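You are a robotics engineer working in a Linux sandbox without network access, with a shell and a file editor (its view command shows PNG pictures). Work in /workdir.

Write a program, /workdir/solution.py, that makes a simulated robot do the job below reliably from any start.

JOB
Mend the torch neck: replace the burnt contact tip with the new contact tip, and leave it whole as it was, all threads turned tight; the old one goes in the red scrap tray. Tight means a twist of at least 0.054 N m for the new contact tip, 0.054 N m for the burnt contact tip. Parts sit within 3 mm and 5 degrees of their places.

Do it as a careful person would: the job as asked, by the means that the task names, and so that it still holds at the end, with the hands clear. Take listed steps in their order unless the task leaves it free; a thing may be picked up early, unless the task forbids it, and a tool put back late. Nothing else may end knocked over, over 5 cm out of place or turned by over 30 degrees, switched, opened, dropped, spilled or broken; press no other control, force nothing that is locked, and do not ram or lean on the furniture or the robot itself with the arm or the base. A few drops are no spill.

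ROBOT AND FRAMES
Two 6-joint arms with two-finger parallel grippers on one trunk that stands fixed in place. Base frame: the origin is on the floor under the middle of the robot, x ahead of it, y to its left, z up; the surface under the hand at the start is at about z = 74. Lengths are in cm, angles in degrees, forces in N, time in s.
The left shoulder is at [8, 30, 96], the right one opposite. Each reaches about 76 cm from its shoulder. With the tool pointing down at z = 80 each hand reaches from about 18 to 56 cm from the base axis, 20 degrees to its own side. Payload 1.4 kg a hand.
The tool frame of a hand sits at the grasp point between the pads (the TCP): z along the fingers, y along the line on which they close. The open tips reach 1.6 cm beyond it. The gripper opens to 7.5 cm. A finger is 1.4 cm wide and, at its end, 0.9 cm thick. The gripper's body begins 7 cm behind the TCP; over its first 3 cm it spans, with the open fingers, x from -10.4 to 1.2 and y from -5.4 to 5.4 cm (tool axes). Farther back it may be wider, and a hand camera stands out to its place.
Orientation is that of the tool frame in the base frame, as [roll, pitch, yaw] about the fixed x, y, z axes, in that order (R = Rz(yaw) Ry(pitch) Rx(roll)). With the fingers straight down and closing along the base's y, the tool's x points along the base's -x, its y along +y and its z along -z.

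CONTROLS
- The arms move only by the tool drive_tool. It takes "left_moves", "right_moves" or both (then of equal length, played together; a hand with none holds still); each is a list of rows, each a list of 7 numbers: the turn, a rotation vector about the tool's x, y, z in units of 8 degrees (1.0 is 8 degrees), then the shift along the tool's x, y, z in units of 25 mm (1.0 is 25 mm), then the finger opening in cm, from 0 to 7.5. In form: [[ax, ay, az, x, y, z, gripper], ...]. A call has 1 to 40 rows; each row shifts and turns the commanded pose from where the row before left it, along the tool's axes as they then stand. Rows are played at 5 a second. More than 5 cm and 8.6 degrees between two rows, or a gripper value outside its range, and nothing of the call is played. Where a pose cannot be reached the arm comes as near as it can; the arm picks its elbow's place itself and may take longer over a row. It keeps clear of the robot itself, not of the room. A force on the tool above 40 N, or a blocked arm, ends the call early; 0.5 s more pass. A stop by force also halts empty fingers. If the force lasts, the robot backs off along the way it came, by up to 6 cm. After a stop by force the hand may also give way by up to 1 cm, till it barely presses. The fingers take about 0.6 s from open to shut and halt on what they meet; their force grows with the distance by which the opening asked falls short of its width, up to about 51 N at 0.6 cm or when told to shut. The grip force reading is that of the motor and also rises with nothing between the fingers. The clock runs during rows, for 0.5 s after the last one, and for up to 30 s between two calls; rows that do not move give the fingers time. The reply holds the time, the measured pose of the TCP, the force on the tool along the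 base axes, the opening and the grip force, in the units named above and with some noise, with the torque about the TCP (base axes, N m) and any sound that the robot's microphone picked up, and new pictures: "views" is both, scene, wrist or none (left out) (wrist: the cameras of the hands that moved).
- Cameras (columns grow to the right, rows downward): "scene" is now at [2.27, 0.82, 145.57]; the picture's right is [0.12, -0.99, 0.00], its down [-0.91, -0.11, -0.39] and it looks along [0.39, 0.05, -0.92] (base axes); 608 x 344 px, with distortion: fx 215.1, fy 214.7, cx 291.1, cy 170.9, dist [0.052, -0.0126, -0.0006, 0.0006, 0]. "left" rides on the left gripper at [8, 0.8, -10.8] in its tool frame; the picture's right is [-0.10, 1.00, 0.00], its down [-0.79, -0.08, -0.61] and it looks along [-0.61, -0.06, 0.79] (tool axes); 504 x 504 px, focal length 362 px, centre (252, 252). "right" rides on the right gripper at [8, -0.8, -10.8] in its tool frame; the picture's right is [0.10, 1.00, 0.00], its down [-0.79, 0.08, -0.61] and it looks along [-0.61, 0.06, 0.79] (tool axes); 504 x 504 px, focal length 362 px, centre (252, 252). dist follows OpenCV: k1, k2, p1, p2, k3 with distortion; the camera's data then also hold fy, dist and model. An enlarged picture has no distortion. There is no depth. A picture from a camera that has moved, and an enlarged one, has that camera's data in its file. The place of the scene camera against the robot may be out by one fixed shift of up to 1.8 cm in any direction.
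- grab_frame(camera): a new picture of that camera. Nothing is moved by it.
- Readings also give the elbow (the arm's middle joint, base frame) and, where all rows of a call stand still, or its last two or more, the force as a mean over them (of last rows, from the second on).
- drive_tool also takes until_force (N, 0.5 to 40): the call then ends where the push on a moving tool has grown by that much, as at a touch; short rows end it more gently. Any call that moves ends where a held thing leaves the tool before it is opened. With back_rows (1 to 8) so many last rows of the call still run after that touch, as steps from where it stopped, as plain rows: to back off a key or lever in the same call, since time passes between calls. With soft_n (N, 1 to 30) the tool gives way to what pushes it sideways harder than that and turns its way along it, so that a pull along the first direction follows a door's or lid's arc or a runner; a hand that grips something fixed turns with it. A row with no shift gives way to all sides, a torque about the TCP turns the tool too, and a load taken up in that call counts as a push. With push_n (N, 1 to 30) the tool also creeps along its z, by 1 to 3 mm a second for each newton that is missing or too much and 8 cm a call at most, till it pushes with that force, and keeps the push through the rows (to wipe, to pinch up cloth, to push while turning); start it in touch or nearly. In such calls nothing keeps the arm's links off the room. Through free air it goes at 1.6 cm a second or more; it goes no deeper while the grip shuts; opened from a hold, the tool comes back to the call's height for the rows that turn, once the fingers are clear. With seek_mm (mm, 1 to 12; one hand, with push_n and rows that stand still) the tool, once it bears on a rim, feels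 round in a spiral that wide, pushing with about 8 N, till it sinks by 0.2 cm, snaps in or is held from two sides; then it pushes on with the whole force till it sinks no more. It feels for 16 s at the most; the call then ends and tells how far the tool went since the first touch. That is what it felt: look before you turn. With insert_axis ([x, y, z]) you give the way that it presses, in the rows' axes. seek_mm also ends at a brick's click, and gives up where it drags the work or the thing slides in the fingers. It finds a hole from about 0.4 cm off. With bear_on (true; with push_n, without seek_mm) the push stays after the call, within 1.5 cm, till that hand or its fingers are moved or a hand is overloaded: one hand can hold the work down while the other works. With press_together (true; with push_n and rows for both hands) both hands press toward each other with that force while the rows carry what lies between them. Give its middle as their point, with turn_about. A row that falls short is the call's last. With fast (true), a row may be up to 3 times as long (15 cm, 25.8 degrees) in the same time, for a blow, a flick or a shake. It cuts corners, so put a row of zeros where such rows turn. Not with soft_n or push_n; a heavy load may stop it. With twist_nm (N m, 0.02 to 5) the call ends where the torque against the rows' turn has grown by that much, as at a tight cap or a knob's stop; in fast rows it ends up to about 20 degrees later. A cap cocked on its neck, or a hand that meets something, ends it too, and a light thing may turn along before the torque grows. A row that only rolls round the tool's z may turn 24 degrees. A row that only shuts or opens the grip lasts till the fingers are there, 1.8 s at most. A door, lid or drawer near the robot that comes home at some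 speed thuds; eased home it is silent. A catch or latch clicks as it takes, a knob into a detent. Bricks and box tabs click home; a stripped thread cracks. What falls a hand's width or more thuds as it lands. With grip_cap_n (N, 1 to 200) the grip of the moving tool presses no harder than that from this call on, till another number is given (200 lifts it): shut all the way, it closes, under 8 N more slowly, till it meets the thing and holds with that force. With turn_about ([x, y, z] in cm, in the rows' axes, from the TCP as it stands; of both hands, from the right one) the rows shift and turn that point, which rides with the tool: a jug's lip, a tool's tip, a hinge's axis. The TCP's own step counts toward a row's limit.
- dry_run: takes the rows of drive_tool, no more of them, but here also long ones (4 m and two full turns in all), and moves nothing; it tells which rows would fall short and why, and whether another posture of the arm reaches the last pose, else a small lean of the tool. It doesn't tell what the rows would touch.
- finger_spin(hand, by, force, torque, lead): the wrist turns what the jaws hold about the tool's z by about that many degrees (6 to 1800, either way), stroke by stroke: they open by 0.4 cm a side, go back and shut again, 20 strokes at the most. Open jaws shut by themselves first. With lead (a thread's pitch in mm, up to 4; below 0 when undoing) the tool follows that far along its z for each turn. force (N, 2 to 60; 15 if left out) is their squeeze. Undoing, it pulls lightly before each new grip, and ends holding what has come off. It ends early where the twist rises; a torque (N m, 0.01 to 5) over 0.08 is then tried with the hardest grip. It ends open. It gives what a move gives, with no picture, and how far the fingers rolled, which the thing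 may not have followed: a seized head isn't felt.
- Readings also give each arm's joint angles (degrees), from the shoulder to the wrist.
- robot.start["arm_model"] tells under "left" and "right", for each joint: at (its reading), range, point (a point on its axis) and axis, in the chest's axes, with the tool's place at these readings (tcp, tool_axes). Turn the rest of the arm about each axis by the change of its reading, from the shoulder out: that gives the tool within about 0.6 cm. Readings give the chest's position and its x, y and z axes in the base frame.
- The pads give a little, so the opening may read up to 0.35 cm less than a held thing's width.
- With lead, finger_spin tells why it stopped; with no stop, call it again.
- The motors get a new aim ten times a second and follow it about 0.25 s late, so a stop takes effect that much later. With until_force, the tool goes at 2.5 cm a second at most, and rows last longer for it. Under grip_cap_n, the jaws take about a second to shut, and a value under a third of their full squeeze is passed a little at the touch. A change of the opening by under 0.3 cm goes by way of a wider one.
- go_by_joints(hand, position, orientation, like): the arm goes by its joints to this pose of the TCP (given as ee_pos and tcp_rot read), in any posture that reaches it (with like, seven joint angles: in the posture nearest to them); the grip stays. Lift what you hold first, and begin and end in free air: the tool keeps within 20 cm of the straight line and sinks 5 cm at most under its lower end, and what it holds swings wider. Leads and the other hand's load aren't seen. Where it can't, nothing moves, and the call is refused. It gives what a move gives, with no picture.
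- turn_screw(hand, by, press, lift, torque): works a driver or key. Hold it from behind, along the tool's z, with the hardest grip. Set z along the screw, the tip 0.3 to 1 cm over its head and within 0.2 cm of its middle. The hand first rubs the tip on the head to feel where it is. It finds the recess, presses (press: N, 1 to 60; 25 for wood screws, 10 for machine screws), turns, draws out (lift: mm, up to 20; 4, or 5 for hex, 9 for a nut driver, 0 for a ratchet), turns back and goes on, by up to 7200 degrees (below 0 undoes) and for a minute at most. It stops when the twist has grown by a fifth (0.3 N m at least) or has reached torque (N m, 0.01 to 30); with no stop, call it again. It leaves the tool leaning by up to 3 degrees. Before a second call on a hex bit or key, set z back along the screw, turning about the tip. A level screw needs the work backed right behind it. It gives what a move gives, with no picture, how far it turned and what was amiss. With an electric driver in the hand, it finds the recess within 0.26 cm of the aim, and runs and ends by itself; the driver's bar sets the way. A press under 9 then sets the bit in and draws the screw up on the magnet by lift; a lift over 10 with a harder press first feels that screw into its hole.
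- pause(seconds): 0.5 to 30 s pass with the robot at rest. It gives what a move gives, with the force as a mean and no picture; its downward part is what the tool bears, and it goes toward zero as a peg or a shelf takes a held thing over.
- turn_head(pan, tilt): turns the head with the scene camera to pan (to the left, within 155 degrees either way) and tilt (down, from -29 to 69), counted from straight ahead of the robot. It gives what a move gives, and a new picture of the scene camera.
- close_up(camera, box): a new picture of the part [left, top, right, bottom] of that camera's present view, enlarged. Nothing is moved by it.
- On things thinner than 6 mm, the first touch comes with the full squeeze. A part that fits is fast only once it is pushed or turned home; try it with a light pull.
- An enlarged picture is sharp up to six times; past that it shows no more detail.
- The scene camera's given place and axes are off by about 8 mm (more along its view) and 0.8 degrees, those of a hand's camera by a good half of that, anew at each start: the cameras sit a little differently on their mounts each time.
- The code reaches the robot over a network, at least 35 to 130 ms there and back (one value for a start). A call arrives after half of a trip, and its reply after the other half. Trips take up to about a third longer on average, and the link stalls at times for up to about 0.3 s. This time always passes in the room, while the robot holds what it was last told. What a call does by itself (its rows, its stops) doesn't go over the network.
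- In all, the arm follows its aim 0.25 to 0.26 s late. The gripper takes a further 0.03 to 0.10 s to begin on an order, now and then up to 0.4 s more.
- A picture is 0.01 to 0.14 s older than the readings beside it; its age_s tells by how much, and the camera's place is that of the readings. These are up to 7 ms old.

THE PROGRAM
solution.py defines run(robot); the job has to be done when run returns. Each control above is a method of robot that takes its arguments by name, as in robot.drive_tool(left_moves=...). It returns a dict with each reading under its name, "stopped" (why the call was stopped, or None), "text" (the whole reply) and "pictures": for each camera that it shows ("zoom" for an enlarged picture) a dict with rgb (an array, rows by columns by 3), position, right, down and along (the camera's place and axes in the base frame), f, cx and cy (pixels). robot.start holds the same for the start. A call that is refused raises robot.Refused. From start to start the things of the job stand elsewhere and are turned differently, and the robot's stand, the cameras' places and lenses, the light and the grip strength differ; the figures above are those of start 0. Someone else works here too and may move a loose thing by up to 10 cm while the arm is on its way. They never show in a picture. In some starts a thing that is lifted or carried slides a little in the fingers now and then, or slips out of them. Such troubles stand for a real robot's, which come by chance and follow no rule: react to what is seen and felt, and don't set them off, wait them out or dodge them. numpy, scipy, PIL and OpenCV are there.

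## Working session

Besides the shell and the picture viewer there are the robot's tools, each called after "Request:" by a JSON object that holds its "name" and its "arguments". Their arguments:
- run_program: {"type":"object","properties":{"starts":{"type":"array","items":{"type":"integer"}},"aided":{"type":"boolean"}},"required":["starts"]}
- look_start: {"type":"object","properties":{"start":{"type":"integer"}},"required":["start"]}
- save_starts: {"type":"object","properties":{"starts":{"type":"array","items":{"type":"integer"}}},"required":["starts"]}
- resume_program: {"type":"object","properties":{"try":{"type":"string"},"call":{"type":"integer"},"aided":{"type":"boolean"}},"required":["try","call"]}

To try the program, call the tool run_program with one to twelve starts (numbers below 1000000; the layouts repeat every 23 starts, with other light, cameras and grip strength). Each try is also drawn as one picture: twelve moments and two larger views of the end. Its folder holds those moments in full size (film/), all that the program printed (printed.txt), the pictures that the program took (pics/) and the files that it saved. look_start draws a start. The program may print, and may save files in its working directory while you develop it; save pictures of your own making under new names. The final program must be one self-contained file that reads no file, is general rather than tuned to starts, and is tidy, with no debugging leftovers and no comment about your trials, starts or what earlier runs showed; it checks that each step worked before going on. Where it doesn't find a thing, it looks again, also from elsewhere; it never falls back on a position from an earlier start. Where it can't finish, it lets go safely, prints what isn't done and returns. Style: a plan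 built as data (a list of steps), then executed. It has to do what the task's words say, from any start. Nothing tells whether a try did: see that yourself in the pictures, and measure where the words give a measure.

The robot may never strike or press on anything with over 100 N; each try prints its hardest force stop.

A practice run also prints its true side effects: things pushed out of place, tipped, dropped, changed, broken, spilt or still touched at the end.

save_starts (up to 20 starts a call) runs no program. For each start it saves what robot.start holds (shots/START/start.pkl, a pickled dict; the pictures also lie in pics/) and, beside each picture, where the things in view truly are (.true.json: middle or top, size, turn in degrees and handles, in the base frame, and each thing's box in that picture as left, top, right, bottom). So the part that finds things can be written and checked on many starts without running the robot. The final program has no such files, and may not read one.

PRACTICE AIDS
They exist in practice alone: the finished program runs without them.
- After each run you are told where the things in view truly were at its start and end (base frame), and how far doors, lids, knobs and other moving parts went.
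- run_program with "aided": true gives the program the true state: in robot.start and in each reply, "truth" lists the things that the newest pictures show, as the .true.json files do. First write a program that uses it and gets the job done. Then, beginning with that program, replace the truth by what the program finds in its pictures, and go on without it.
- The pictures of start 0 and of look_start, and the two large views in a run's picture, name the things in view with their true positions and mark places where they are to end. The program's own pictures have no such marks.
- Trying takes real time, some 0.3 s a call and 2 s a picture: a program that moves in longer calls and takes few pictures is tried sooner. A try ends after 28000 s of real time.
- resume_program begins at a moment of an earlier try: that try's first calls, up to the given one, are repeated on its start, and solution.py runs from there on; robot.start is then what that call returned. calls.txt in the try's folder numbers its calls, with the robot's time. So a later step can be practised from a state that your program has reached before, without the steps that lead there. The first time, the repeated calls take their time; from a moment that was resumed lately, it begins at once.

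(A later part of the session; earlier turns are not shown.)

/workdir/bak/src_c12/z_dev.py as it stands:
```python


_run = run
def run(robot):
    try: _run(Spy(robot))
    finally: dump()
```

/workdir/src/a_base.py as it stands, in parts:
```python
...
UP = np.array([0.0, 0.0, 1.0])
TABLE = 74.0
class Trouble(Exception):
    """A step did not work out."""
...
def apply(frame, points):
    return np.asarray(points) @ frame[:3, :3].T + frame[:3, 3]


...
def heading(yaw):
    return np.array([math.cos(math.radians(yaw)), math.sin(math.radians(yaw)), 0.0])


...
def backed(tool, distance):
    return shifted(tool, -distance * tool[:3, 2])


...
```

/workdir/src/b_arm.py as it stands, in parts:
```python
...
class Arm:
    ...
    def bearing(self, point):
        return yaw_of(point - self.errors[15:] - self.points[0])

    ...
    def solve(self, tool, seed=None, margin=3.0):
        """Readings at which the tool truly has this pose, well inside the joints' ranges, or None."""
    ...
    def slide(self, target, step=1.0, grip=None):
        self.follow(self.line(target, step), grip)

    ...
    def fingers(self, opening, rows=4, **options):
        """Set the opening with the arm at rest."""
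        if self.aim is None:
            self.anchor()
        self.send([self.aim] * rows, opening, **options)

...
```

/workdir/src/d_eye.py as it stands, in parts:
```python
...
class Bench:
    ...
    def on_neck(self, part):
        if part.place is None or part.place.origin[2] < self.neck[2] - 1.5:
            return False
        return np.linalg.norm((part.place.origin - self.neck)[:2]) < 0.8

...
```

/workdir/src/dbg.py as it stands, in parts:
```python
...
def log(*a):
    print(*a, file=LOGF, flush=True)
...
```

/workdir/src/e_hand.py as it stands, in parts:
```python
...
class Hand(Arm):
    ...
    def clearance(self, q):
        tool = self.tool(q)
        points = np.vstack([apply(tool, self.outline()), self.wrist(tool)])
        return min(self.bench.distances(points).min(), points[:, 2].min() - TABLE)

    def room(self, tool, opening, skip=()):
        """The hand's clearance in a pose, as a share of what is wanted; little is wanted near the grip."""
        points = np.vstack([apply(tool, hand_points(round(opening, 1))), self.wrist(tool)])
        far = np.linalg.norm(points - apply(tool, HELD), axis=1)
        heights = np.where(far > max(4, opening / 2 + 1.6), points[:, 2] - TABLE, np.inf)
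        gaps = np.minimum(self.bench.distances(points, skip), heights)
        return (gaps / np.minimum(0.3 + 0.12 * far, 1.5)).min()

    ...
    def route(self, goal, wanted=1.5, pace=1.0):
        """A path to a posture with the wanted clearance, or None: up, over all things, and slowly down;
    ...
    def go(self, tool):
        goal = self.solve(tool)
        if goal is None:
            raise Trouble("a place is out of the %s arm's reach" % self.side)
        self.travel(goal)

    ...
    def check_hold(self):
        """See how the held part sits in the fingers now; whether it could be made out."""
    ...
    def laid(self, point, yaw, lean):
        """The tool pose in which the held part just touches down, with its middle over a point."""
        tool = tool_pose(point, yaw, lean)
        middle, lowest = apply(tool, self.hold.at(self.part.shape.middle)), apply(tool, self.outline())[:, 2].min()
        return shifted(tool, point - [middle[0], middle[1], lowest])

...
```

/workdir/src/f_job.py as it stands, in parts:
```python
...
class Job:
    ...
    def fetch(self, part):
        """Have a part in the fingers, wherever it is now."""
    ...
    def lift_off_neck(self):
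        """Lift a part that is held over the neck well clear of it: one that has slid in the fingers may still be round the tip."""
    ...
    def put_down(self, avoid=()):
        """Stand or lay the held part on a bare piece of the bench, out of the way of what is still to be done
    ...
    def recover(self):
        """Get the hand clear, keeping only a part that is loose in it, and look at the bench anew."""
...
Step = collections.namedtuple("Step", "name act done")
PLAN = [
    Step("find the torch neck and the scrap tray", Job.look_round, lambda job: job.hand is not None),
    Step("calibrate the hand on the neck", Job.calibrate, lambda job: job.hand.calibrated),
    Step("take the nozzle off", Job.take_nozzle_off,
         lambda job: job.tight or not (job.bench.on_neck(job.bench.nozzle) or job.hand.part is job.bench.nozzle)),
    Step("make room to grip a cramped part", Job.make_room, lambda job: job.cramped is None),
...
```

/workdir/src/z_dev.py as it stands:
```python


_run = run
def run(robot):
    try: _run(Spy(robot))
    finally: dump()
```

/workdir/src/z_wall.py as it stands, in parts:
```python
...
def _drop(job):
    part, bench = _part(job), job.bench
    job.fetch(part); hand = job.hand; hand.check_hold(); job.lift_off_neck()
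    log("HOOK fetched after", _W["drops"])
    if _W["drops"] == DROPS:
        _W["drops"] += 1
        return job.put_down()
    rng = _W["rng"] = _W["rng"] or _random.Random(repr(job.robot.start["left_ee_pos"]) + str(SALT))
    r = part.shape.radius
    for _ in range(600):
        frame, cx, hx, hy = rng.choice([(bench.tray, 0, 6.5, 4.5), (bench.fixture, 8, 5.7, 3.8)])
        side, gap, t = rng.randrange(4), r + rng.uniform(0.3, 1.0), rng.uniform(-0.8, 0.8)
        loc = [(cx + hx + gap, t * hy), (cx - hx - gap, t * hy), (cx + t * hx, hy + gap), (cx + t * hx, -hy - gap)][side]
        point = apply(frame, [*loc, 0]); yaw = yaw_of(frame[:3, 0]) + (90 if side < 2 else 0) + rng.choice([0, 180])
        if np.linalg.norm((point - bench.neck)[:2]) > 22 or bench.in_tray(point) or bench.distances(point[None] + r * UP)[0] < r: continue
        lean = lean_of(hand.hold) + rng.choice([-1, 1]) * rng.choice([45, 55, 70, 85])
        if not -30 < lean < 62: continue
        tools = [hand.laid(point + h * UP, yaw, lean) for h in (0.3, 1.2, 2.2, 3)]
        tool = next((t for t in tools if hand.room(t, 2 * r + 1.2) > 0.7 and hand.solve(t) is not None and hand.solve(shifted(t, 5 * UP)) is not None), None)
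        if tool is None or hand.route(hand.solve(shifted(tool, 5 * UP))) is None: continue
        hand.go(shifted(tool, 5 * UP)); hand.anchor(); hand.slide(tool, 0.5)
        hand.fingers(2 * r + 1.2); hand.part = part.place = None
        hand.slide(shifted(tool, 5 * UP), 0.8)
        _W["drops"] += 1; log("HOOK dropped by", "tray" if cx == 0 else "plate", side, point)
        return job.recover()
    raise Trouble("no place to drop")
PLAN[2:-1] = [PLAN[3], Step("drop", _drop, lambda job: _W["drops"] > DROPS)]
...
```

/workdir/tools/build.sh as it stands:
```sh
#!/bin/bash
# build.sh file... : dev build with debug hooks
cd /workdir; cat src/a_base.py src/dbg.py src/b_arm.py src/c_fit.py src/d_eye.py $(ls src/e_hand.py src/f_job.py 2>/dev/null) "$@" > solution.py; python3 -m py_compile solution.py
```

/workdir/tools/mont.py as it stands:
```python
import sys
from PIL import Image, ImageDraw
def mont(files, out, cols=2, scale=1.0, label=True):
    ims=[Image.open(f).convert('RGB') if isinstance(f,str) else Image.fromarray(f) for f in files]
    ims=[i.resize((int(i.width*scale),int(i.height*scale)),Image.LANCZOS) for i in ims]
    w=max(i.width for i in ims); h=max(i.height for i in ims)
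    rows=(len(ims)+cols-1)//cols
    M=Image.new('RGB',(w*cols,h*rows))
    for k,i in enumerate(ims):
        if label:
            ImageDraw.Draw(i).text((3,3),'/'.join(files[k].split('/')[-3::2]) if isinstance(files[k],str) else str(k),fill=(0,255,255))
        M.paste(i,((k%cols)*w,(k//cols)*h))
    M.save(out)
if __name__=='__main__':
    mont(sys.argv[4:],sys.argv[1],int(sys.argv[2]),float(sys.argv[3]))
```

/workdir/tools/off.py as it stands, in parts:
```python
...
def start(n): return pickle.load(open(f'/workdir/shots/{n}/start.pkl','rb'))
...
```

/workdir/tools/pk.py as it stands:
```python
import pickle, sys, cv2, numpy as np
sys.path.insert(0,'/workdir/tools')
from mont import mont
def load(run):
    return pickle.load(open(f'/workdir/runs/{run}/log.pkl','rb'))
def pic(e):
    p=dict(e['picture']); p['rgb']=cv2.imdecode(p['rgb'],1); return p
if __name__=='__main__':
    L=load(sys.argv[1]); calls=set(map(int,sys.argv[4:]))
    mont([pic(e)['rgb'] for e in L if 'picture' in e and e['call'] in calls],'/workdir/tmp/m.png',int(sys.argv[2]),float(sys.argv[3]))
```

```bash
cd /workdir; cat > src/z_rain.py <<'E'


# dev set-up: a part is let fall near the neck, again and again, and fetched again
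import random as _random
_W = dict(drops=0, rng=None)
def _drop(job):
    bench = job.bench
    rng = _W["rng"] = _W["rng"] or _random.Random(repr(job.robot.start["left_ee_pos"]) + str(SALT))
    part = _W["part"] = _W.get("part") or getattr(bench, rng.choice(WHICH))
    job.fetch(part); hand = job.hand; hand.check_hold(); job.lift_off_neck()
    log("HOOK fetched", part.name, "after", _W["drops"])
    if _W["drops"] == DROPS:
        _W["drops"] += 1
        return job.put_down()
    for _ in range(300):
        far, way = rng.uniform(1, FAR), rng.uniform(0, 360)
        point = bench.neck * (1 - UP) + far * heading(way) + UP * (TABLE + (rng.uniform(14.5, 16.5) if far < 5 else rng.uniform(5, 16)))
        tool = hand.laid(point, hand.bearing(point) + rng.uniform(-70, 70), rng.uniform(0, 30))
        goal = hand.solve(tool)
        if goal is None or hand.room(tool, hand.opening + 2) < 1 or hand.clearance(goal) < 0.8 or hand.route(goal) is None: continue
        hand.go(tool)
        hand.fingers(2 * part.shape.radius + 2); hand.part = part.place = None
        hand.slide(backed(tool, 2), 0.8)
        _W["drops"] += 1; log("HOOK dropped at", apply(np.linalg.inv(bench.fixture), point))
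        return job.recover()
    raise Trouble("no place to drop")
PLAN[2] = PLAN[2]._replace(done=lambda job: bool(_W["rng"]) or not (job.bench.on_neck(job.bench.nozzle) or job.hand.part is job.bench.nozzle))
PLAN[4:-1] = [Step("drop", _drop, lambda job: _W["drops"] > DROPS)]
ATTEMPTS, DROPS, SALT, FAR, WHICH = 18, 5, 1, 9, ["new", "new", "new", "nozzle"]
E
sleep 200; cat tmp/w5a.out; pgrep -af w5.py | head -2; bash tools/build.sh src/z_dev.py && (cd tmp; python3 smoke.py | tail -5; python3 mock.py | tail -8); bash tools/build.sh src/z_dev.py src/z_rain.py
```

```text
finished 149
undefined set()
attrs {'T', 'astype', 'tolist'}
unused ['state', 'truth'] []
ok
Not done: calibrate the hand on the neck; take the nozzle off; unscrew the burnt tip; put the burnt tip in the scrap tray; start the new tip in its thread; screw the new tip tight; push the nozzle home
41 calls
Trouble: the new tip is not to be seen
Done: the new tip is tight, the nozzle is on, and the burnt tip is in the scrap tray.
151 calls
dragged to [-7.52 -8.04 -9.81]
dragged to [ 2.44 -5.62 -9.16]
moved to [-7.83 -1.66 -9.89]
```

Request:
{"name": "run_program", "arguments": {"starts": [332,322,323,325,313,314,321,329], "aided": true}}

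```text
start 332: the program ran to its end; ended at 1859 s after 709 calls; force stops 0; side effects: none; picture: runs/060_start332/film.png
truly, at the start (base frame, cm): new contact tip middle [40.4, -13.8, 76.1], turned -81.0 degrees; gas nozzle middle [43.8, -12.7, 87.9], turned -135.0 degrees; red scrap tray top [49.8, 8.2, 74.4], turned 45.0 degrees; leaflet middle [61.4, -24.8, 87.3], turned -119.0 degrees; red scrap tray middle [49.8, 8.2, 75.4], turned -135.0 degrees; green plug middle [69.9, 35.6, 74.7], turned -45.0 degrees; black plug middle [74.4, 34.6, 74.7], turned -45.0 degrees; yellow plug middle [76.0, 30.7, 74.7], turned -45.0 degrees; red plug middle [80.3, 29.5, 74.7], turned -45.0 degrees; blue plug middle [81.2, 24.9, 74.7], turned -45.0 degrees
truly, at the end (base frame, cm): new contact tip middle [55.9, -3.9, 74.6], turned -169.0 degrees; gas nozzle middle [45.1, -19.5, 77.4], turned -124.0 degrees; burnt contact tip middle [43.8, -12.7, 88.9], turned -135.0 degrees; red scrap tray top [49.8, 8.2, 74.4], turned 45.0 degrees; leaflet middle [61.5, -24.8, 87.3], turned -119.0 degrees; red scrap tray middle [49.8, 8.2, 75.4], turned -135.0 degrees
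Trouble: there is no way to grip the new tip where it is
Trouble: there is no way to grip the new tip where it is
Trouble: there is no way to grip the new tip where it is
Trouble: there is no way to grip the new tip where it is
Trouble: there is no way to grip the new tip where it is
Trouble: there is no way to grip the new tip where it is
Trouble: there is no way to grip the new tip where it is
Trouble: there is no way to grip the new tip where it is
Trouble: there is no way to grip the new tip where it is
Trouble: there is no way to grip the new tip where it is
Trouble: there is no way to grip the new tip where it is
Trouble: there is no way to grip the new tip where it is
Trouble: there is no way to grip the new tip where it is
Trouble: there is no way to grip the new tip where it is
Trouble: there is no way to grip the new tip where it is
Trouble: there is no way to grip the new tip where it is
Not done: drop

start 322: the program ran to its end; ended at 769 s after 406 calls; force stops 0; side effects: none; picture: runs/060_start322/film.png
truly, at the start (base frame, cm): new contact tip middle [52.5, -8.3, 76.1], turned -7.0 degrees; gas nozzle middle [44.9, -8.0, 87.9], turned -90.0 degrees; red scrap tray top [34.4, 11.0, 74.4], turned 90.0 degrees; yellow plug middle [37.0, 45.5, 74.7], turned 0.0 degrees; blue plug middle [44.8, 45.1, 74.7], turned 0.0 degrees; red plug middle [40.9, 47.7, 74.7], turned 0.0 degrees; green plug middle [29.2, 44.7, 74.7], turned 0.0 degrees; black plug middle [33.1, 47.1, 74.7], turned 0.0 degrees; red scrap tray middle [34.4, 11.0, 75.4], turned -90.0 degrees; leaflet middle [66.0, 0.5, 87.3], turned -91.0 degrees
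truly, at the end (base frame, cm): new contact tip middle [36.7, -10.2, 74.6], turned -132.0 degrees; gas nozzle middle [37.5, -15.8, 77.4], turned -134.0 degrees; burnt contact tip middle [44.9, -8.0, 88.9], turned -90.0 degrees; red scrap tray top [34.4, 11.0, 74.4], turned 90.0 degrees; green plug middle [29.2, 44.7, 74.7], turned 0.0 degrees; black plug middle [33.1, 47.1, 74.7], turned 0.0 degrees; yellow plug middle [37.0, 45.5, 74.7], turned 0.0 degrees; red plug middle [40.9, 47.7, 74.7], turned 0.0 degrees; blue plug middle [44.8, 45.1, 74.7], turned 0.0 degrees; red scrap tray middle [34.4, 11.0, 75.4], turned -90.0 degrees
Trouble: there is no way to grip the new tip where it is
Trouble: there is no way to grip the new tip where it is
Trouble: there is no way to grip the new tip where it is
Trouble: there is no way to grip the new tip where it is
Trouble: there is no way to grip the new tip where it is
Done: the new tip is tight, the nozzle is on, and the burnt tip is in the scrap tray.

start 323: the program ran to its end; ended at 1730 s after 742 calls; force stops 0; side effects: none; picture: runs/060_start323/film.png
truly, at the start (base frame, cm): new contact tip middle [47.4, -21.2, 76.1], turned -42.0 degrees; gas nozzle middle [44.9, -3.0, 87.9], turned -90.0 degrees; red scrap tray top [34.4, 16.0, 74.4], turned 90.0 degrees; red scrap tray middle [34.4, 16.0, 75.4], turned -90.0 degrees; yellow plug middle [37.0, 50.5, 74.7], turned 0.0 degrees; blue plug middle [44.8, 50.1, 74.7], turned 0.0 degrees; green plug middle [29.2, 49.7, 74.7], turned 0.0 degrees; red plug middle [40.9, 52.7, 74.7], turned 0.0 degrees; black plug middle [33.1, 52.1, 74.7], turned 0.0 degrees; leaflet middle [63.6, -4.1, 87.3], turned -89.0 degrees
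truly, at the end (base frame, cm): new contact tip middle [44.6, 1.9, 75.6], turned 113.0 degrees; gas nozzle middle [37.7, -11.1, 77.4], turned -140.0 degrees; burnt contact tip middle [44.9, -3.0, 88.9], turned -90.0 degrees; red scrap tray top [34.4, 16.0, 74.4], turned 90.0 degrees; green plug middle [29.2, 49.7, 74.7], turned 0.0 degrees; black plug middle [33.1, 52.1, 74.7], turned 0.0 degrees; yellow plug middle [37.0, 50.5, 74.7], turned 0.0 degrees; red plug middle [40.9, 52.7, 74.7], turned 0.0 degrees; blue plug middle [44.8, 50.1, 74.7], turned 0.0 degrees; red scrap tray middle [34.4, 16.0, 75.4], turned -90.0 degrees
Trouble: the right arm stopped: stopped in row 16 (right hand): the held thing left the tool; the commanded pose is now the measured one
Trouble: there is no way to grip the new tip where it is
Trouble: there is no way to grip the new tip where it is
Trouble: there is no way to grip the new tip where it is
Trouble: there is no way to grip the new tip where it is
Trouble: there is no way to grip the new tip where it is
Trouble: there is no way to grip the new tip where it is
Trouble: there is no way to grip the new tip where it is
Trouble: there is no way to grip the new tip where it is
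Trouble: there is no way to grip the new tip where it is
Trouble: there is no way to grip the new tip where it is
Trouble: there is no way to grip the new tip where it is
Trouble: there is no way to grip the new tip where it is
Trouble: there is no way to grip the new tip where it is
Trouble: there is no way to grip the new tip where it is
Trouble: there is no way to grip the new tip where it is
Not done: drop

start 325: the program ran to its end; ended at 1522 s after 714 calls; force stops 0; side effects: none; picture: runs/060_start325/film.png
truly, at the start (base frame, cm): gas nozzle middle [44.9, 7.0, 87.9], turned -90.0 degrees; red scrap tray top [36.6, 4.9, 74.4], turned 49.0 degrees; red scrap tray middle [36.6, 4.9, 75.4], turned -131.0 degrees
truly, at the end (base frame, cm): new contact tip middle [45.2, 7.0, 74.6], turned -127.0 degrees; gas nozzle middle [51.0, 27.9, 77.4], turned -56.0 degrees; burnt contact tip middle [44.9, 7.0, 88.9], turned -90.0 degrees; red scrap tray top [36.6, 4.9, 74.4], turned 49.0 degrees; green plug middle [29.2, 59.7, 74.7], turned 0.0 degrees; yellow plug middle [37.0, 60.5, 74.7], turned 0.0 degrees; black plug middle [33.1, 62.1, 74.7], turned 0.0 degrees; blue plug middle [44.8, 60.1, 74.7], turned 0.0 degrees; red plug middle [40.9, 62.7, 74.7], turned 0.0 degrees; red scrap tray middle [36.6, 4.9, 75.4], turned -131.0 degrees
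Trouble: there is no way to grip the new tip where it is
Trouble: there is no way to grip the new tip where it is
Trouble: there is no way to grip the new tip where it is
Trouble: there is no way to grip the new tip where it is
Trouble: there is no way to grip the new tip where it is
Trouble: there is no way to grip the new tip where it is
Trouble: there is no way to grip the new tip where it is
Trouble: there is no way to grip the new tip where it is
Trouble: there is no way to grip the new tip where it is
Trouble: there is no way to grip the new tip where it is
Trouble: there is no way to grip the new tip where it is
Trouble: there is no way to grip the new tip where it is
Trouble: there is no way to grip the new tip where it is
Not done: drop

start 313: the program ran to its end; ended at 3421 s after 1616 calls; force stops 0; side effects: none; picture: runs/060_start313/film.png
truly, at the start (base frame, cm): new contact tip middle [38.1, -5.4, 76.1], turned -173.0 degrees; gas nozzle middle [39.9, 2.0, 87.9], turned -90.0 degrees; red scrap tray top [30.6, 4.4, 74.4], turned -84.0 degrees; blue plug middle [39.8, 55.1, 74.7], turned 0.0 degrees; red scrap tray middle [30.6, 4.4, 75.4], turned 96.0 degrees; leaflet middle [65.9, -5.8, 87.3], turned -92.0 degrees
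truly, at the end (base frame, cm): new contact tip middle [36.4, -7.6, 74.6], turned 13.0 degrees; gas nozzle middle [32.8, -10.3, 75.3], turned -31.0 degrees; burnt contact tip middle [39.9, 2.0, 88.9], turned -90.0 degrees; red scrap tray top [30.6, 4.4, 74.4], turned -84.0 degrees; yellow plug middle [32.0, 55.5, 74.7], turned 0.0 degrees; green plug middle [24.2, 54.7, 74.7], turned 0.0 degrees; black plug middle [28.1, 57.1, 74.7], turned 0.0 degrees; blue plug middle [39.8, 55.1, 74.7], turned 0.0 degrees; red plug middle [35.9, 57.7, 74.7], turned 0.0 degrees; red scrap tray middle [30.6, 4.4, 75.4], turned 96.0 degrees
Trouble: the nozzle is not where it seems to be
Trouble: the nozzle is not where it seems to be
Trouble: the nozzle is not where it seems to be
Trouble: the nozzle is not where it seems to be
Trouble: the nozzle is not where it seems to be
Trouble: the nozzle is not where it seems to be
Trouble: the nozzle is not where it seems to be
Trouble: the nozzle is not where it seems to be
Trouble: the nozzle is not where it seems to be
Trouble: the nozzle is not where it seems to be
Trouble: the nozzle is not where it seems to be
Trouble: the nozzle is not where it seems to be
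Trouble: the nozzle is not where it seems to be
Trouble: the nozzle is not where it seems to be
Trouble: the nozzle is not where it seems to be
Trouble: the nozzle is not where it seems to be
Trouble: the nozzle is not where it seems to be
Not done: drop

start 314: the program ran to its end; ended at 956 s after 499 calls; force stops 0; side effects: none; picture: runs/060_start314/film.png
truly, at the start (base frame, cm): new contact tip middle [43.5, -17.8, 76.1], turned -87.0 degrees; gas nozzle middle [44.9, -13.0, 87.9], turned -90.0 degrees; red scrap tray top [34.4, 6.0, 74.4], turned 90.0 degrees; yellow plug middle [37.0, 40.5, 74.7], turned 0.0 degrees; blue plug middle [44.8, 40.1, 74.7], turned 0.0 degrees; red plug middle [40.9, 42.7, 74.7], turned 0.0 degrees; black plug middle [33.1, 42.1, 74.7], turned 0.0 degrees; green plug middle [29.2, 39.7, 74.7], turned 0.0 degrees; red scrap tray middle [34.4, 6.0, 75.4], turned -90.0 degrees; leaflet middle [64.1, -1.1, 87.3], turned -94.0 degrees
truly, at the end (base frame, cm): new contact tip middle [39.7, -20.9, 74.6], turned -113.0 degrees; gas nozzle middle [34.3, -13.6, 77.4], turned -43.0 degrees; burnt contact tip middle [44.9, -13.0, 88.9], turned -90.0 degrees; red scrap tray top [34.4, 6.0, 74.4], turned 90.0 degrees; green plug middle [29.2, 39.7, 74.7], turned 0.0 degrees; black plug middle [33.1, 42.1, 74.7], turned 0.0 degrees; yellow plug middle [37.0, 40.5, 74.7], turned 0.0 degrees; red plug middle [40.9, 42.7, 74.7], turned 0.0 degrees; blue plug middle [44.8, 40.1, 74.7], turned 0.0 degrees; red scrap tray middle [34.4, 6.0, 75.4], turned -90.0 degrees
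Trouble: there is no way to grip the new tip where it is
Trouble: the fingers did not close on the new tip
Trouble: there is no way to grip the new tip where it is
Trouble: the new tip is not where it was
Trouble: there is no way to grip the new tip where it is
Trouble: there is no way to grip the new tip where it is
Trouble: there is no way to grip the new tip where it is
Trouble: there is no way to grip the new tip where it is
Trouble: there is no way to grip the new tip where it is
Trouble: there is no way to grip the new tip where it is
Trouble: the right arm stopped: stopped in row 7 (right hand): the held thing left the tool; the commanded pose is now the measured one
Done: the new tip is tight, the nozzle is on, and the burnt tip is in the scrap tray.

start 321: the program ran to its end; ended at 1127 s after 573 calls; force stops 0; side effects: none; picture: runs/060_start321/film.png
truly, at the start (base frame, cm): new contact tip middle [29.3, -5.8, 76.1], turned -14.0 degrees; gas nozzle middle [39.9, -3.0, 87.9], turned -90.0 degrees; red scrap tray top [48.7, -6.0, 74.4], turned 15.0 degrees; blue plug middle [39.8, 50.1, 74.7], turned 0.0 degrees; yellow plug middle [32.0, 50.5, 74.7], turned 0.0 degrees; red plug middle [35.9, 52.7, 74.7], turned 0.0 degrees; black plug middle [28.1, 52.1, 74.7], turned 0.0 degrees; red scrap tray middle [48.7, -6.0, 75.4], turned -165.0 degrees; leaflet middle [72.4, -4.1, 87.3], turned -94.0 degrees
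truly, at the end (base frame, cm): new contact tip middle [32.6, -6.7, 74.6], turned -153.0 degrees; gas nozzle middle [32.1, -15.5, 77.4], turned -99.0 degrees; burnt contact tip middle [39.9, -3.0, 88.9], turned -90.0 degrees; red scrap tray top [49.3, -6.0, 74.4], turned 18.0 degrees; yellow plug middle [32.0, 50.5, 74.7], turned 0.0 degrees; green plug middle [24.2, 49.7, 74.7], turned 0.0 degrees; black plug middle [28.1, 52.1, 74.7], turned 0.0 degrees; blue plug middle [39.8, 50.1, 74.7], turned 0.0 degrees; red plug middle [35.9, 52.7, 74.7], turned 0.0 degrees
Trouble: there is no way to grip the new tip where it is
Trouble: there is no way to grip the new tip where it is
Trouble: there is no way to grip the new tip where it is
Trouble: there is no way to grip the new tip where it is
Trouble: there is no way to grip the new tip where it is
Trouble: there is no way to grip the new tip where it is
Trouble: there is no way to grip the new tip where it is
Trouble: the left arm stopped: stopped in row 8 (left hand): the held thing left the tool; the commanded pose is now the measured one
Trouble: there is no way to grip the new tip where it is
Trouble: the fingers did not close on the new tip
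Trouble: there is no way to grip the new tip where it is
Trouble: there is no way to grip the new tip where it is
Done: the new tip is tight, the nozzle is on, and the burnt tip is in the scrap tray.

start 329: the program ran to its end; ended at 656 s after 357 calls; force stops 0; side effects: none; picture: runs/060_start329/film.png
truly, at the start (base frame, cm): new contact tip middle [50.1, -2.1, 76.1], turned -72.0 degrees; gas nozzle middle [39.9, -3.0, 87.9], turned -90.0 degrees; red scrap tray top [29.4, 16.0, 74.4], turned 90.0 degrees; red scrap tray middle [29.4, 16.0, 75.4], turned -90.0 degrees; blue plug middle [39.8, 50.1, 74.7], turned 0.0 degrees; leaflet middle [63.2, -3.0, 87.3], turned -89.0 degrees
truly, at the end (base frame, cm): new contact tip middle [18.1, -21.6, 74.6], turned -126.0 degrees; gas nozzle middle [32.5, -11.2, 77.4], turned -92.0 degrees; burnt contact tip middle [39.9, -3.0, 88.9], turned -90.0 degrees; red scrap tray top [29.4, 16.0, 74.4], turned 90.0 degrees; yellow plug middle [32.0, 50.5, 74.7], turned 0.0 degrees; green plug middle [24.2, 49.7, 74.7], turned 0.0 degrees; black plug middle [28.1, 52.1, 74.7], turned 0.0 degrees; blue plug middle [39.8, 50.1, 74.7], turned 0.0 degrees; red plug middle [35.9, 52.7, 74.7], turned 0.0 degrees; red scrap tray middle [29.4, 16.0, 75.4], turned -90.0 degrees
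Trouble: the new tip is not where it was
Trouble: the right arm stopped: out of reach
Trouble: the right arm stopped: out of reach
Trouble: the right arm stopped: out of reach
Trouble: the right arm stopped: out of reach
Trouble: the right arm stopped: out of reach
Trouble: the right arm stopped: out of reach
Trouble: the right arm stopped: out of reach
Trouble: the right arm stopped: out of reach
Trouble: the right arm stopped: out of reach
Trouble: the right arm stopped: out of reach
Trouble: the right arm stopped: out of reach
Trouble: the right arm stopped: out of reach
Trouble: the right arm stopped: out of reach
Trouble: the right arm stopped: out of reach
Trouble: the right arm stopped: out of reach
Not done: drop
```

```bash
cd /workdir; cp bak/final_c12.py solution.py; for s in 332 322 323 325 313 314 321 329; do echo "$s fetched: $(grep -c 'HOOK fetched' runs/060_start$s/log.txt) dropped: $(grep -c 'HOOK dropped' runs/060_start$s/log.txt) drags: $(grep -c ' drag name' runs/060_start$s/log.txt)"; done; f=runs/060_start329/log.txt; n=$(grep -n "HOOK dropped" $f | tail -1 | cut -d: -f1); tail -n +$((n-3)) $f | grep -vE "arrived| tray |overview" | cut -c1-260 | head -34
```

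```text
332 fetched: 2 dropped: 2 drags: 2
322 fetched: 6 dropped: 5 drags: 5
323 fetched: 3 dropped: 2 drags: 9
325 fetched: 5 dropped: 5 drags: 3
313 fetched: 1 dropped: 1 drags: 0
314 fetched: 6 dropped: 5 drags: 8
321 fetched: 6 dropped: 5 drags: 10
329 fetched: 2 dropped: 2 drags: 0
#184   TRUE new contact tip [22.9, -15.1, 74.6] tilt 90 yaw -126.0
#184 !! drive_tool None ['heard: thud']
#185   TRUE new contact tip [18.1, -21.6, 74.6] tilt 89 yaw -126.0
HOOK dropped at [ 1.16  4.13 15.26]
#192 t305 survey name=nozzle likely=[(array([ 32.98, -10.6 ,  74.  ]), array([0., 0., 1.]), np.float64(0.89))]
#192 t305 survey name=new tip likely=[(array([ 19.45, -21.17,  74.  ]), array([0., 0., 1.]), np.float64(0.59)), (array([32.15, -9.93, 74.59]), array([ 0.87, -0.5 ,  0.  ]), np.float64(0.56))]
#192 t305 STEP name=drop
#193 t305 survey name=nozzle likely=[(array([ 32.97, -10.59,  74.  ]), array([0., 0., 1.]), np.float64(0.89))]
#193 t305 survey name=new tip likely=[(array([ 19.45, -21.17,  74.  ]), array([0., 0., 1.]), np.float64(0.59)), (array([32.14, -9.92, 74.59]), array([ 0.87, -0.5 ,  0.  ]), np.float64(0.56))]
#196 !! drive_tool None ["right hand out of reach, approached as far as the arm can: row 16 (row 16: the arm would meet the robot's body; short by 0.4 cm and 3.0 degrees)"]
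#196 t315 TROUBLE what=the right arm stopped: out of reach
#203 t328 survey name=nozzle likely=[(array([ 32.99, -10.6 ,  74.  ]), array([0., 0., 1.]), np.float64(0.89))]
#203 t328 survey name=new tip likely=[(array([ 19.45, -21.17,  74.  ]), array([0., 0., 1.]), np.float64(0.59)), (array([32.16, -9.93, 74.59]), array([ 0.87, -0.5 ,  0.  ]), np.float64(0.56))]
#203 t328 STEP name=drop
#204 t328 survey name=nozzle likely=[(array([ 32.98, -10.59,  74.  ]), array([0., 0., 1.]), np.float64(0.89))]
#204 t328 survey name=new tip likely=[(array([ 19.45, -21.17,  74.  ]), array([0., 0., 1.]), np.float64(0.59)), (array([32.16, -9.93, 74.59]), array([ 0.87, -0.5 ,  0.  ]), np.float64(0.56))]
#207 !! drive_tool None ["right hand out of reach, approached as far as the arm can: row 16 (row 16: the arm would meet the robot's body; short by 0.5 cm and 4.0 degrees)"]
#207 t338 TROUBLE what=the right arm stopped: out of reach
#214 t352 survey name=nozzle likely=[(array([ 32.96, -10.59,  74.  ]), array([0., 0., 1.]), np.float64(0.89))]
#214 t352 survey name=new tip likely=[(array([ 19.45, -21.17,  74.  ]), array([0., 0., 1.]), np.float64(0.59)), (array([32.14, -9.92, 74.59]), array([ 0.87, -0.5 ,  0.  ]), np.float64(0.56))]
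#214 t352 STEP name=drop
#215 t352 survey name=nozzle likely=[(array([ 32.98, -10.6 ,  74.  ]), array([0., 0., 1.]), np.float64(0.89))]
#215 t352 survey name=new tip likely=[(array([ 19.45, -21.17,  74.  ]), array([0., 0., 1.]), np.float64(0.59)), (array([32.16, -9.93, 74.59]), array([ 0.87, -0.5 ,  0.  ]), np.float64(0.56))]
#218 !! drive_tool None ["right hand out of reach, approached as far as the arm can: row 16 (row 16: the arm would meet the robot's body; short by 0.4 cm and 3.0 degrees)"]
#218 t361 TROUBLE what=the right arm stopped: out of reach
#225 t375 survey name=nozzle likely=[(array([ 32.98, -10.59,  74.  ]), array([0., 0., 1.]), np.float64(0.89))]
#225 t375 survey name=new tip likely=[(array([ 19.45, -21.16,  74.  ]), array([0., 0., 1.]), np.float64(0.59)), (array([32.16, -9.92, 74.59]), array([ 0.87, -0.5 ,  0.  ]), np.float64(0.56))]
#225 t375 STEP name=drop
#226 t375 survey name=nozzle likely=[(array([ 32.97, -10.59,  74.  ]), array([0., 0., 1.]), np.float64(0.89))]
#226 t375 survey name=new tip likely=[(array([ 19.45, -21.17,  74.  ]), array([0., 0., 1.]), np.float64(0.59)), (array([32.15, -9.92, 74.59]), array([ 0.87, -0.5 ,  0.  ]), np.float64(0.56))]
#229 !! drive_tool None ["right hand out of reach, approached as far as the arm can: row 16 (row 16: the arm would meet the robot's body; short by 0.4 cm and 3.0 degrees)"]
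#229 t385 TROUBLE what=the right arm stopped: out of reach
#236 t398 survey name=nozzle likely=[(array([ 32.98, -10.59,  74.  ]), array([0., 0., 1.]), np.float64(0.89))]
#236 t398 survey name=new tip likely=[(array([ 19.45, -21.17,  74.  ]), array([0., 0., 1.]), np.float64(0.59)), (array([32.15, -9.93, 74.59]), array([ 0.87, -0.5 ,  0.  ]), np.float64(0.56))]
```

```bash
cd /workdir; f=runs/060_start313/log.txt; n=$(grep -n "HOOK dropped" $f | tail -1 | cut -d: -f1); tail -n +$((n-2)) $f | grep -vE "arrived| tray |overview" | sed 's/array//g; s/np.float64//g' | cut -c1-230 | head -30
```

```text
#95   TRUE new contact tip [36.3, -7.7, 74.6] tilt 90 yaw 13.0
#95   TRUE gas nozzle [32.8, -10.3, 75.3] tilt 90 yaw -31.0
HOOK dropped at [ 2.39  2.48 16.22]
#103 t166 survey name=nozzle likely=[(([34.86, -6.09, 75.24]), ([-0.67, -0.74,  0.  ]), (0.66)), (([ 61.09, -22.95,  74.  ]), ([0., 0., 1.]), (0.5))]
#103 t166 survey name=new tip likely=[(([ 61.93, -23.29,  74.  ]), ([0., 0., 1.]), (0.6))]
#103 t166 STEP name=drop
#104 t166 survey name=nozzle likely=[(([ 30.88, -11.  ,  75.24]), ([0.59, 0.81, 0.  ]), (0.64)), (([ 61.09, -22.96,  74.  ]), ([0., 0., 1.]), (0.5))]
#104 t166 survey name=new tip likely=[(([ 61.9 , -23.29,  74.  ]), ([0., 0., 1.]), (0.6))]
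#104 t166 grip name=nozzle fallback=left yaw=-75 lean=0
#104 t166 grip name=nozzle fallback=left yaw=-75 lean=0
#108 t177 sight NOZZLE q0.85 s0.96 room [ 30.55 -11.91  75.57] [28.8 49.5] tool [-4.9   1.02  7.98] [ 56.1 -11.8]
#108 t177 ELSEWHERE name=nozzle guess=[34.86 -6.09 75.24] found=[ 30.43 -12.    75.26]
#108 t177 grip name=nozzle hand=right yaw=21 lean=0
#111 t187 fingertip side_=-1 at=(np.int64(237), np.int64(269)) top=83.51781463623047
#112 t187 fingertip side_=1 at=(np.int64(237), np.int64(264)) top=100.09092712402344
#114 t193 fingertip side_=-1 at=(np.int64(238), np.int64(269)) top=175.7632598876953
#115 t193 fingertip side_=1 at=(np.int64(237), np.int64(264)) top=212.9228973388672
#117 t193 sight HOLDER q0.80 s0.49 room [39.93  1.56 84.25] [ 0.8 -0.2] tool [-0.16 -1.54 13.32] [-18.9  -0.8]
calibrate [ 1.04  0.13 -0.12 -0.33  0.36 -0.27  0.09 -0.07 -0.02 -0.11 -0.07 -0.13  0.04 -0.06  0.04 -0.63  1.16 -0.  ] rms 0.09
#119 t198 fingertip side_=-1 at=(np.int64(237), np.int64(269)) top=276.49554443359375
#120 t198 fingertip side_=1 at=(np.int64(237), np.int64(264)) top=326.9171447753906
#122 t198 sight HOLDER q0.83 s0.41 room [39.03  3.36 84.47] [0.5 0.5] tool [-0.28  0.31 10.48] [-14.7  -0.1]
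calibrate [ 1.02  0.04 -0.26 -0.59  0.5   0.87  0.29 -0.07  0.22 -0.11 -0.1  -0.12 -0.04 -0.1  -0.06 -0.72  1.02 -0.  ] rms 0.24
#124 t202 fingertip side_=-1 at=(np.int64(238), np.int64(269)) top=365.4154357910156
#125 t202 fingertip side_=1 at=(np.int64(237), np.int64(264)) top=440.28033447265625
#127 t202 sight HOLDER q0.77 s0.86 room [39.28  3.39 84.56] [-0.5  0.4] tool [0.46 0.49 9.26] [-40.   -1.3]
calibrate [ 0.94  0.28 -0.41 -0.84  0.12  0.58  0.19 -0.05  0.56 -0.12 -0.08 -0.14  0.01 -0.03  0.02 -0.77  0.84 -0.  ] rms 0.30
#129 t207 fingertip side_=-1 at=(np.int64(238), np.int64(269)) top=478.2048034667969
#130 t207 fingertip side_=1 at=(np.int64(237), np.int64(264)) top=552.2486572265625
#132 t207 sight HOLDER q0.79 s0.53 room [39.09  3.59 84.38] [-0.  -0.5] tool [ 0.48 -0.21 10.42] [-24.2  -0. ]
```

```bash
cd /workdir; f=runs/060_start313/log.txt; n=$(grep -n "HOOK dropped" $f | tail -1 | cut -d: -f1); tail -n +$n $f | grep -E "survey name=nozzle|grip |ELSEW|sight NOZ|TROUBLE" | sed 's/array//g; s/np.float64//g; s/, ((\[ 61.*//' | cut -c1-170 | sed -n 8,30p; cat > tmp/w8.py <<'E'
import sys;sys.path[:0]=['/workdir/tools']
from pk import *
L=load('060_start313')
ov=[pic(e)['rgb'] for e in L if e['kind']=='overview' and e['call'] in (103,104)]
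h,w=ov[0].shape[:2];print(h,w)
ims=[cv2.resize(o[int(.55*h):int(.9*h),int(.45*w):int(.8*w)],(420,320),interpolation=cv2.INTER_CUBIC)[...,::-1] for o in ov]
cv2.imwrite('/workdir/tmp/m.png',np.hstack(ims))
E
python3 tmp/w8.py
```

```text
#151 t235 sight NOZZLE q0.22 s0.68 room [ 30.78 -11.38  76.07] [30.9 48.2] tool [ 1.76 -0.34  8.03] [-57.2  -2.9]
#151 t235 sight NOZZLE q0.28 s0.67 room [34.24 -5.69 73.59] [-33.6 -46. ] tool [-4.9  -0.53 10.54] [56.6  6.4]
#151 t235 sight NOZZLE q0.26 s0.64 room [31.87 -9.62 73.02] [0.4 2. ] tool [-0.31 -0.43 11.09] [-2.1  1. ]
#151 t235 ELSEWHERE name=nozzle guess=[ 30.43 -12.    75.26] found=None
#153 t241 survey name=nozzle likely=[(([ 30.88, -11.  ,  75.24]), ([0.59, 0.81, 0.  ]), (0.64))]
#156 t246 sight NOZZLE q0.30 s0.72 room [ 31.52 -10.51  75.17] [31.2 48. ] tool [-6.82 -1.09  8.49] [-53.9  19.5]
#156 t246 sight NOZZLE q0.24 s0.71 room [34.11 -6.39 75.7 ] [-33.2 -46.6] tool [-11.36   0.65   7.92] [ 54.6 -17.2]
#156 t246 sight NOZZLE q0.18 s0.70 room [31.32 -9.67 74.54] [-1.4 -0.5] tool [-7.17 -0.3   9.12] [2.2 1.1]
#159 t255 sight NOZZLE q0.19 s0.74 room [ 30.36 -10.2   76.31] [33.4 46.5] tool [-8.02 -3.32  8.01] [ 1.9 57.3]
#159 t255 sight NOZZLE q0.28 s0.73 room [34.67 -4.96 76.26] [-40. -41.] tool [-8.25  3.46  8.11] [  6.7 -56.8]
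#159 t255 sight NOZZLE q0.04 s0.34 room [32.01 -7.39 72.11] [-0.1  0.4] tool [-7.6  -0.11 12.24] [0.1 0.7]
#163 t266 sight NOZZLE q0.86 s0.94 room [ 30.71 -11.93  75.28] [27.8 50.1] tool [-6.09  3.25  8.55] [-35.7 -44.8]
#163 t266 grip name=nozzle fallback=right yaw=24 lean=15
#167 t272 sight NOZZLE q0.22 s0.72 room [ 31.7  -10.3   72.95] [1.2 1.6] tool [ 0.64 -0.22 10.72] [-16.2   0.3]
#167 t272 sight NOZZLE q0.25 s0.67 room [ 31.55 -10.4   74.96] [30.4 48.6] tool [ 0.3  -0.11  8.74] [-55.   -2.7]
#167 t272 sight NOZZLE q0.29 s0.65 room [35.7  -4.63 74.13] [-38.3 -42.4] tool [-6.33 -0.92 11.3 ] [55.  12.6]
#167 t272 ELSEWHERE name=nozzle guess=[ 30.69 -11.9   75.23] found=None
#169 t278 survey name=nozzle likely=[(([ 30.87, -11.  ,  75.24]), ([0.59, 0.81, 0.  ]), (0.64))
#172 t284 sight NOZZLE q0.30 s0.72 room [ 31.44 -10.49  75.18] [31.1 48.1] tool [-6.76 -1.03  8.55] [-53.8  19.6]
#172 t284 sight NOZZLE q0.17 s0.70 room [31.34 -9.57 74.37] [-0.9 -0.1] tool [-7.24 -0.24  9.36] [1.5 1.1]
#172 t284 sight NOZZLE q0.28 s0.70 room [35.16 -5.38 74.74] [-36.8 -43.7] tool [-12.81   0.79   8.94] [ 55.8 -12.6]
#175 t290 sight NOZZLE q0.07 s0.58 room [ 57.21 -22.05  76.86] [-0.5  0.5] tool [-4.62  1.31  9.84] [-3.9  0.1]
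#175 t290 sight NOZZLE q0.08 s0.50 room [ 66.91 -19.23  73.47] [-53.  -21.9] tool [-14.28   3.05  13.96] [ 54.9 -15.8]
346 608
```

View /workdir/tmp/m.png

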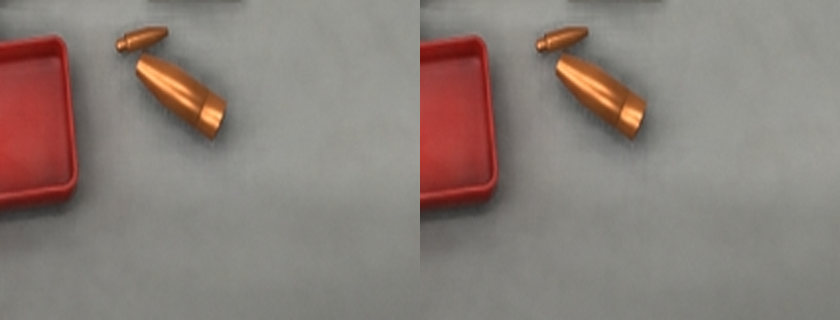

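```bash
cd /workdir && md5sum solution.py bak/final_c12.py && ls && ls src tools && wc -l src/*.py && diff -rq src bak/src_c12
```

```text
4cc8e9b45a777fa30a1408c6bc9a6773  solution.py
4cc8e9b45a777fa30a1408c6bc9a6773  bak/final_c12.py
__pycache__
bak
log.txt
pics
runs
shots
solution.py
src
start0
tmp
tools
src:
a_base.py
b_arm.py
c_fit.py
d_eye.py
dbg.py
e_hand.py
f_job.py
head.py
x_dry.py
z_dev.py
z_drop.py
z_far.py
z_lay.py
z_rain.py
z_slip.py
z_wall.py

tools:
build.sh
ends.py
ends2.py
final.sh
joints.py
kin.py
lib0.py
mont.py
off.py
offline.sh
pk.py
prof.py
sub.py
sum.sh
views.py
vis0.py
   116 src/a_base.py
   316 src/b_arm.py
   231 src/c_fit.py
   218 src/d_eye.py
    58 src/dbg.py
   466 src/e_hand.py
   757 src/f_job.py
     9 src/head.py
    22 src/x_dry.py
     6 src/z_dev.py
    35 src/z_drop.py
    21 src/z_far.py
    18 src/z_lay.py
    29 src/z_rain.py
    15 src/z_slip.py
    34 src/z_wall.py
  2351 total
Files src/d_eye.py and bak/src_c12/d_eye.py differ
Files src/e_hand.py and bak/src_c12/e_hand.py differ
Files src/f_job.py and bak/src_c12/f_job.py differ
Only in src: z_rain.py
```

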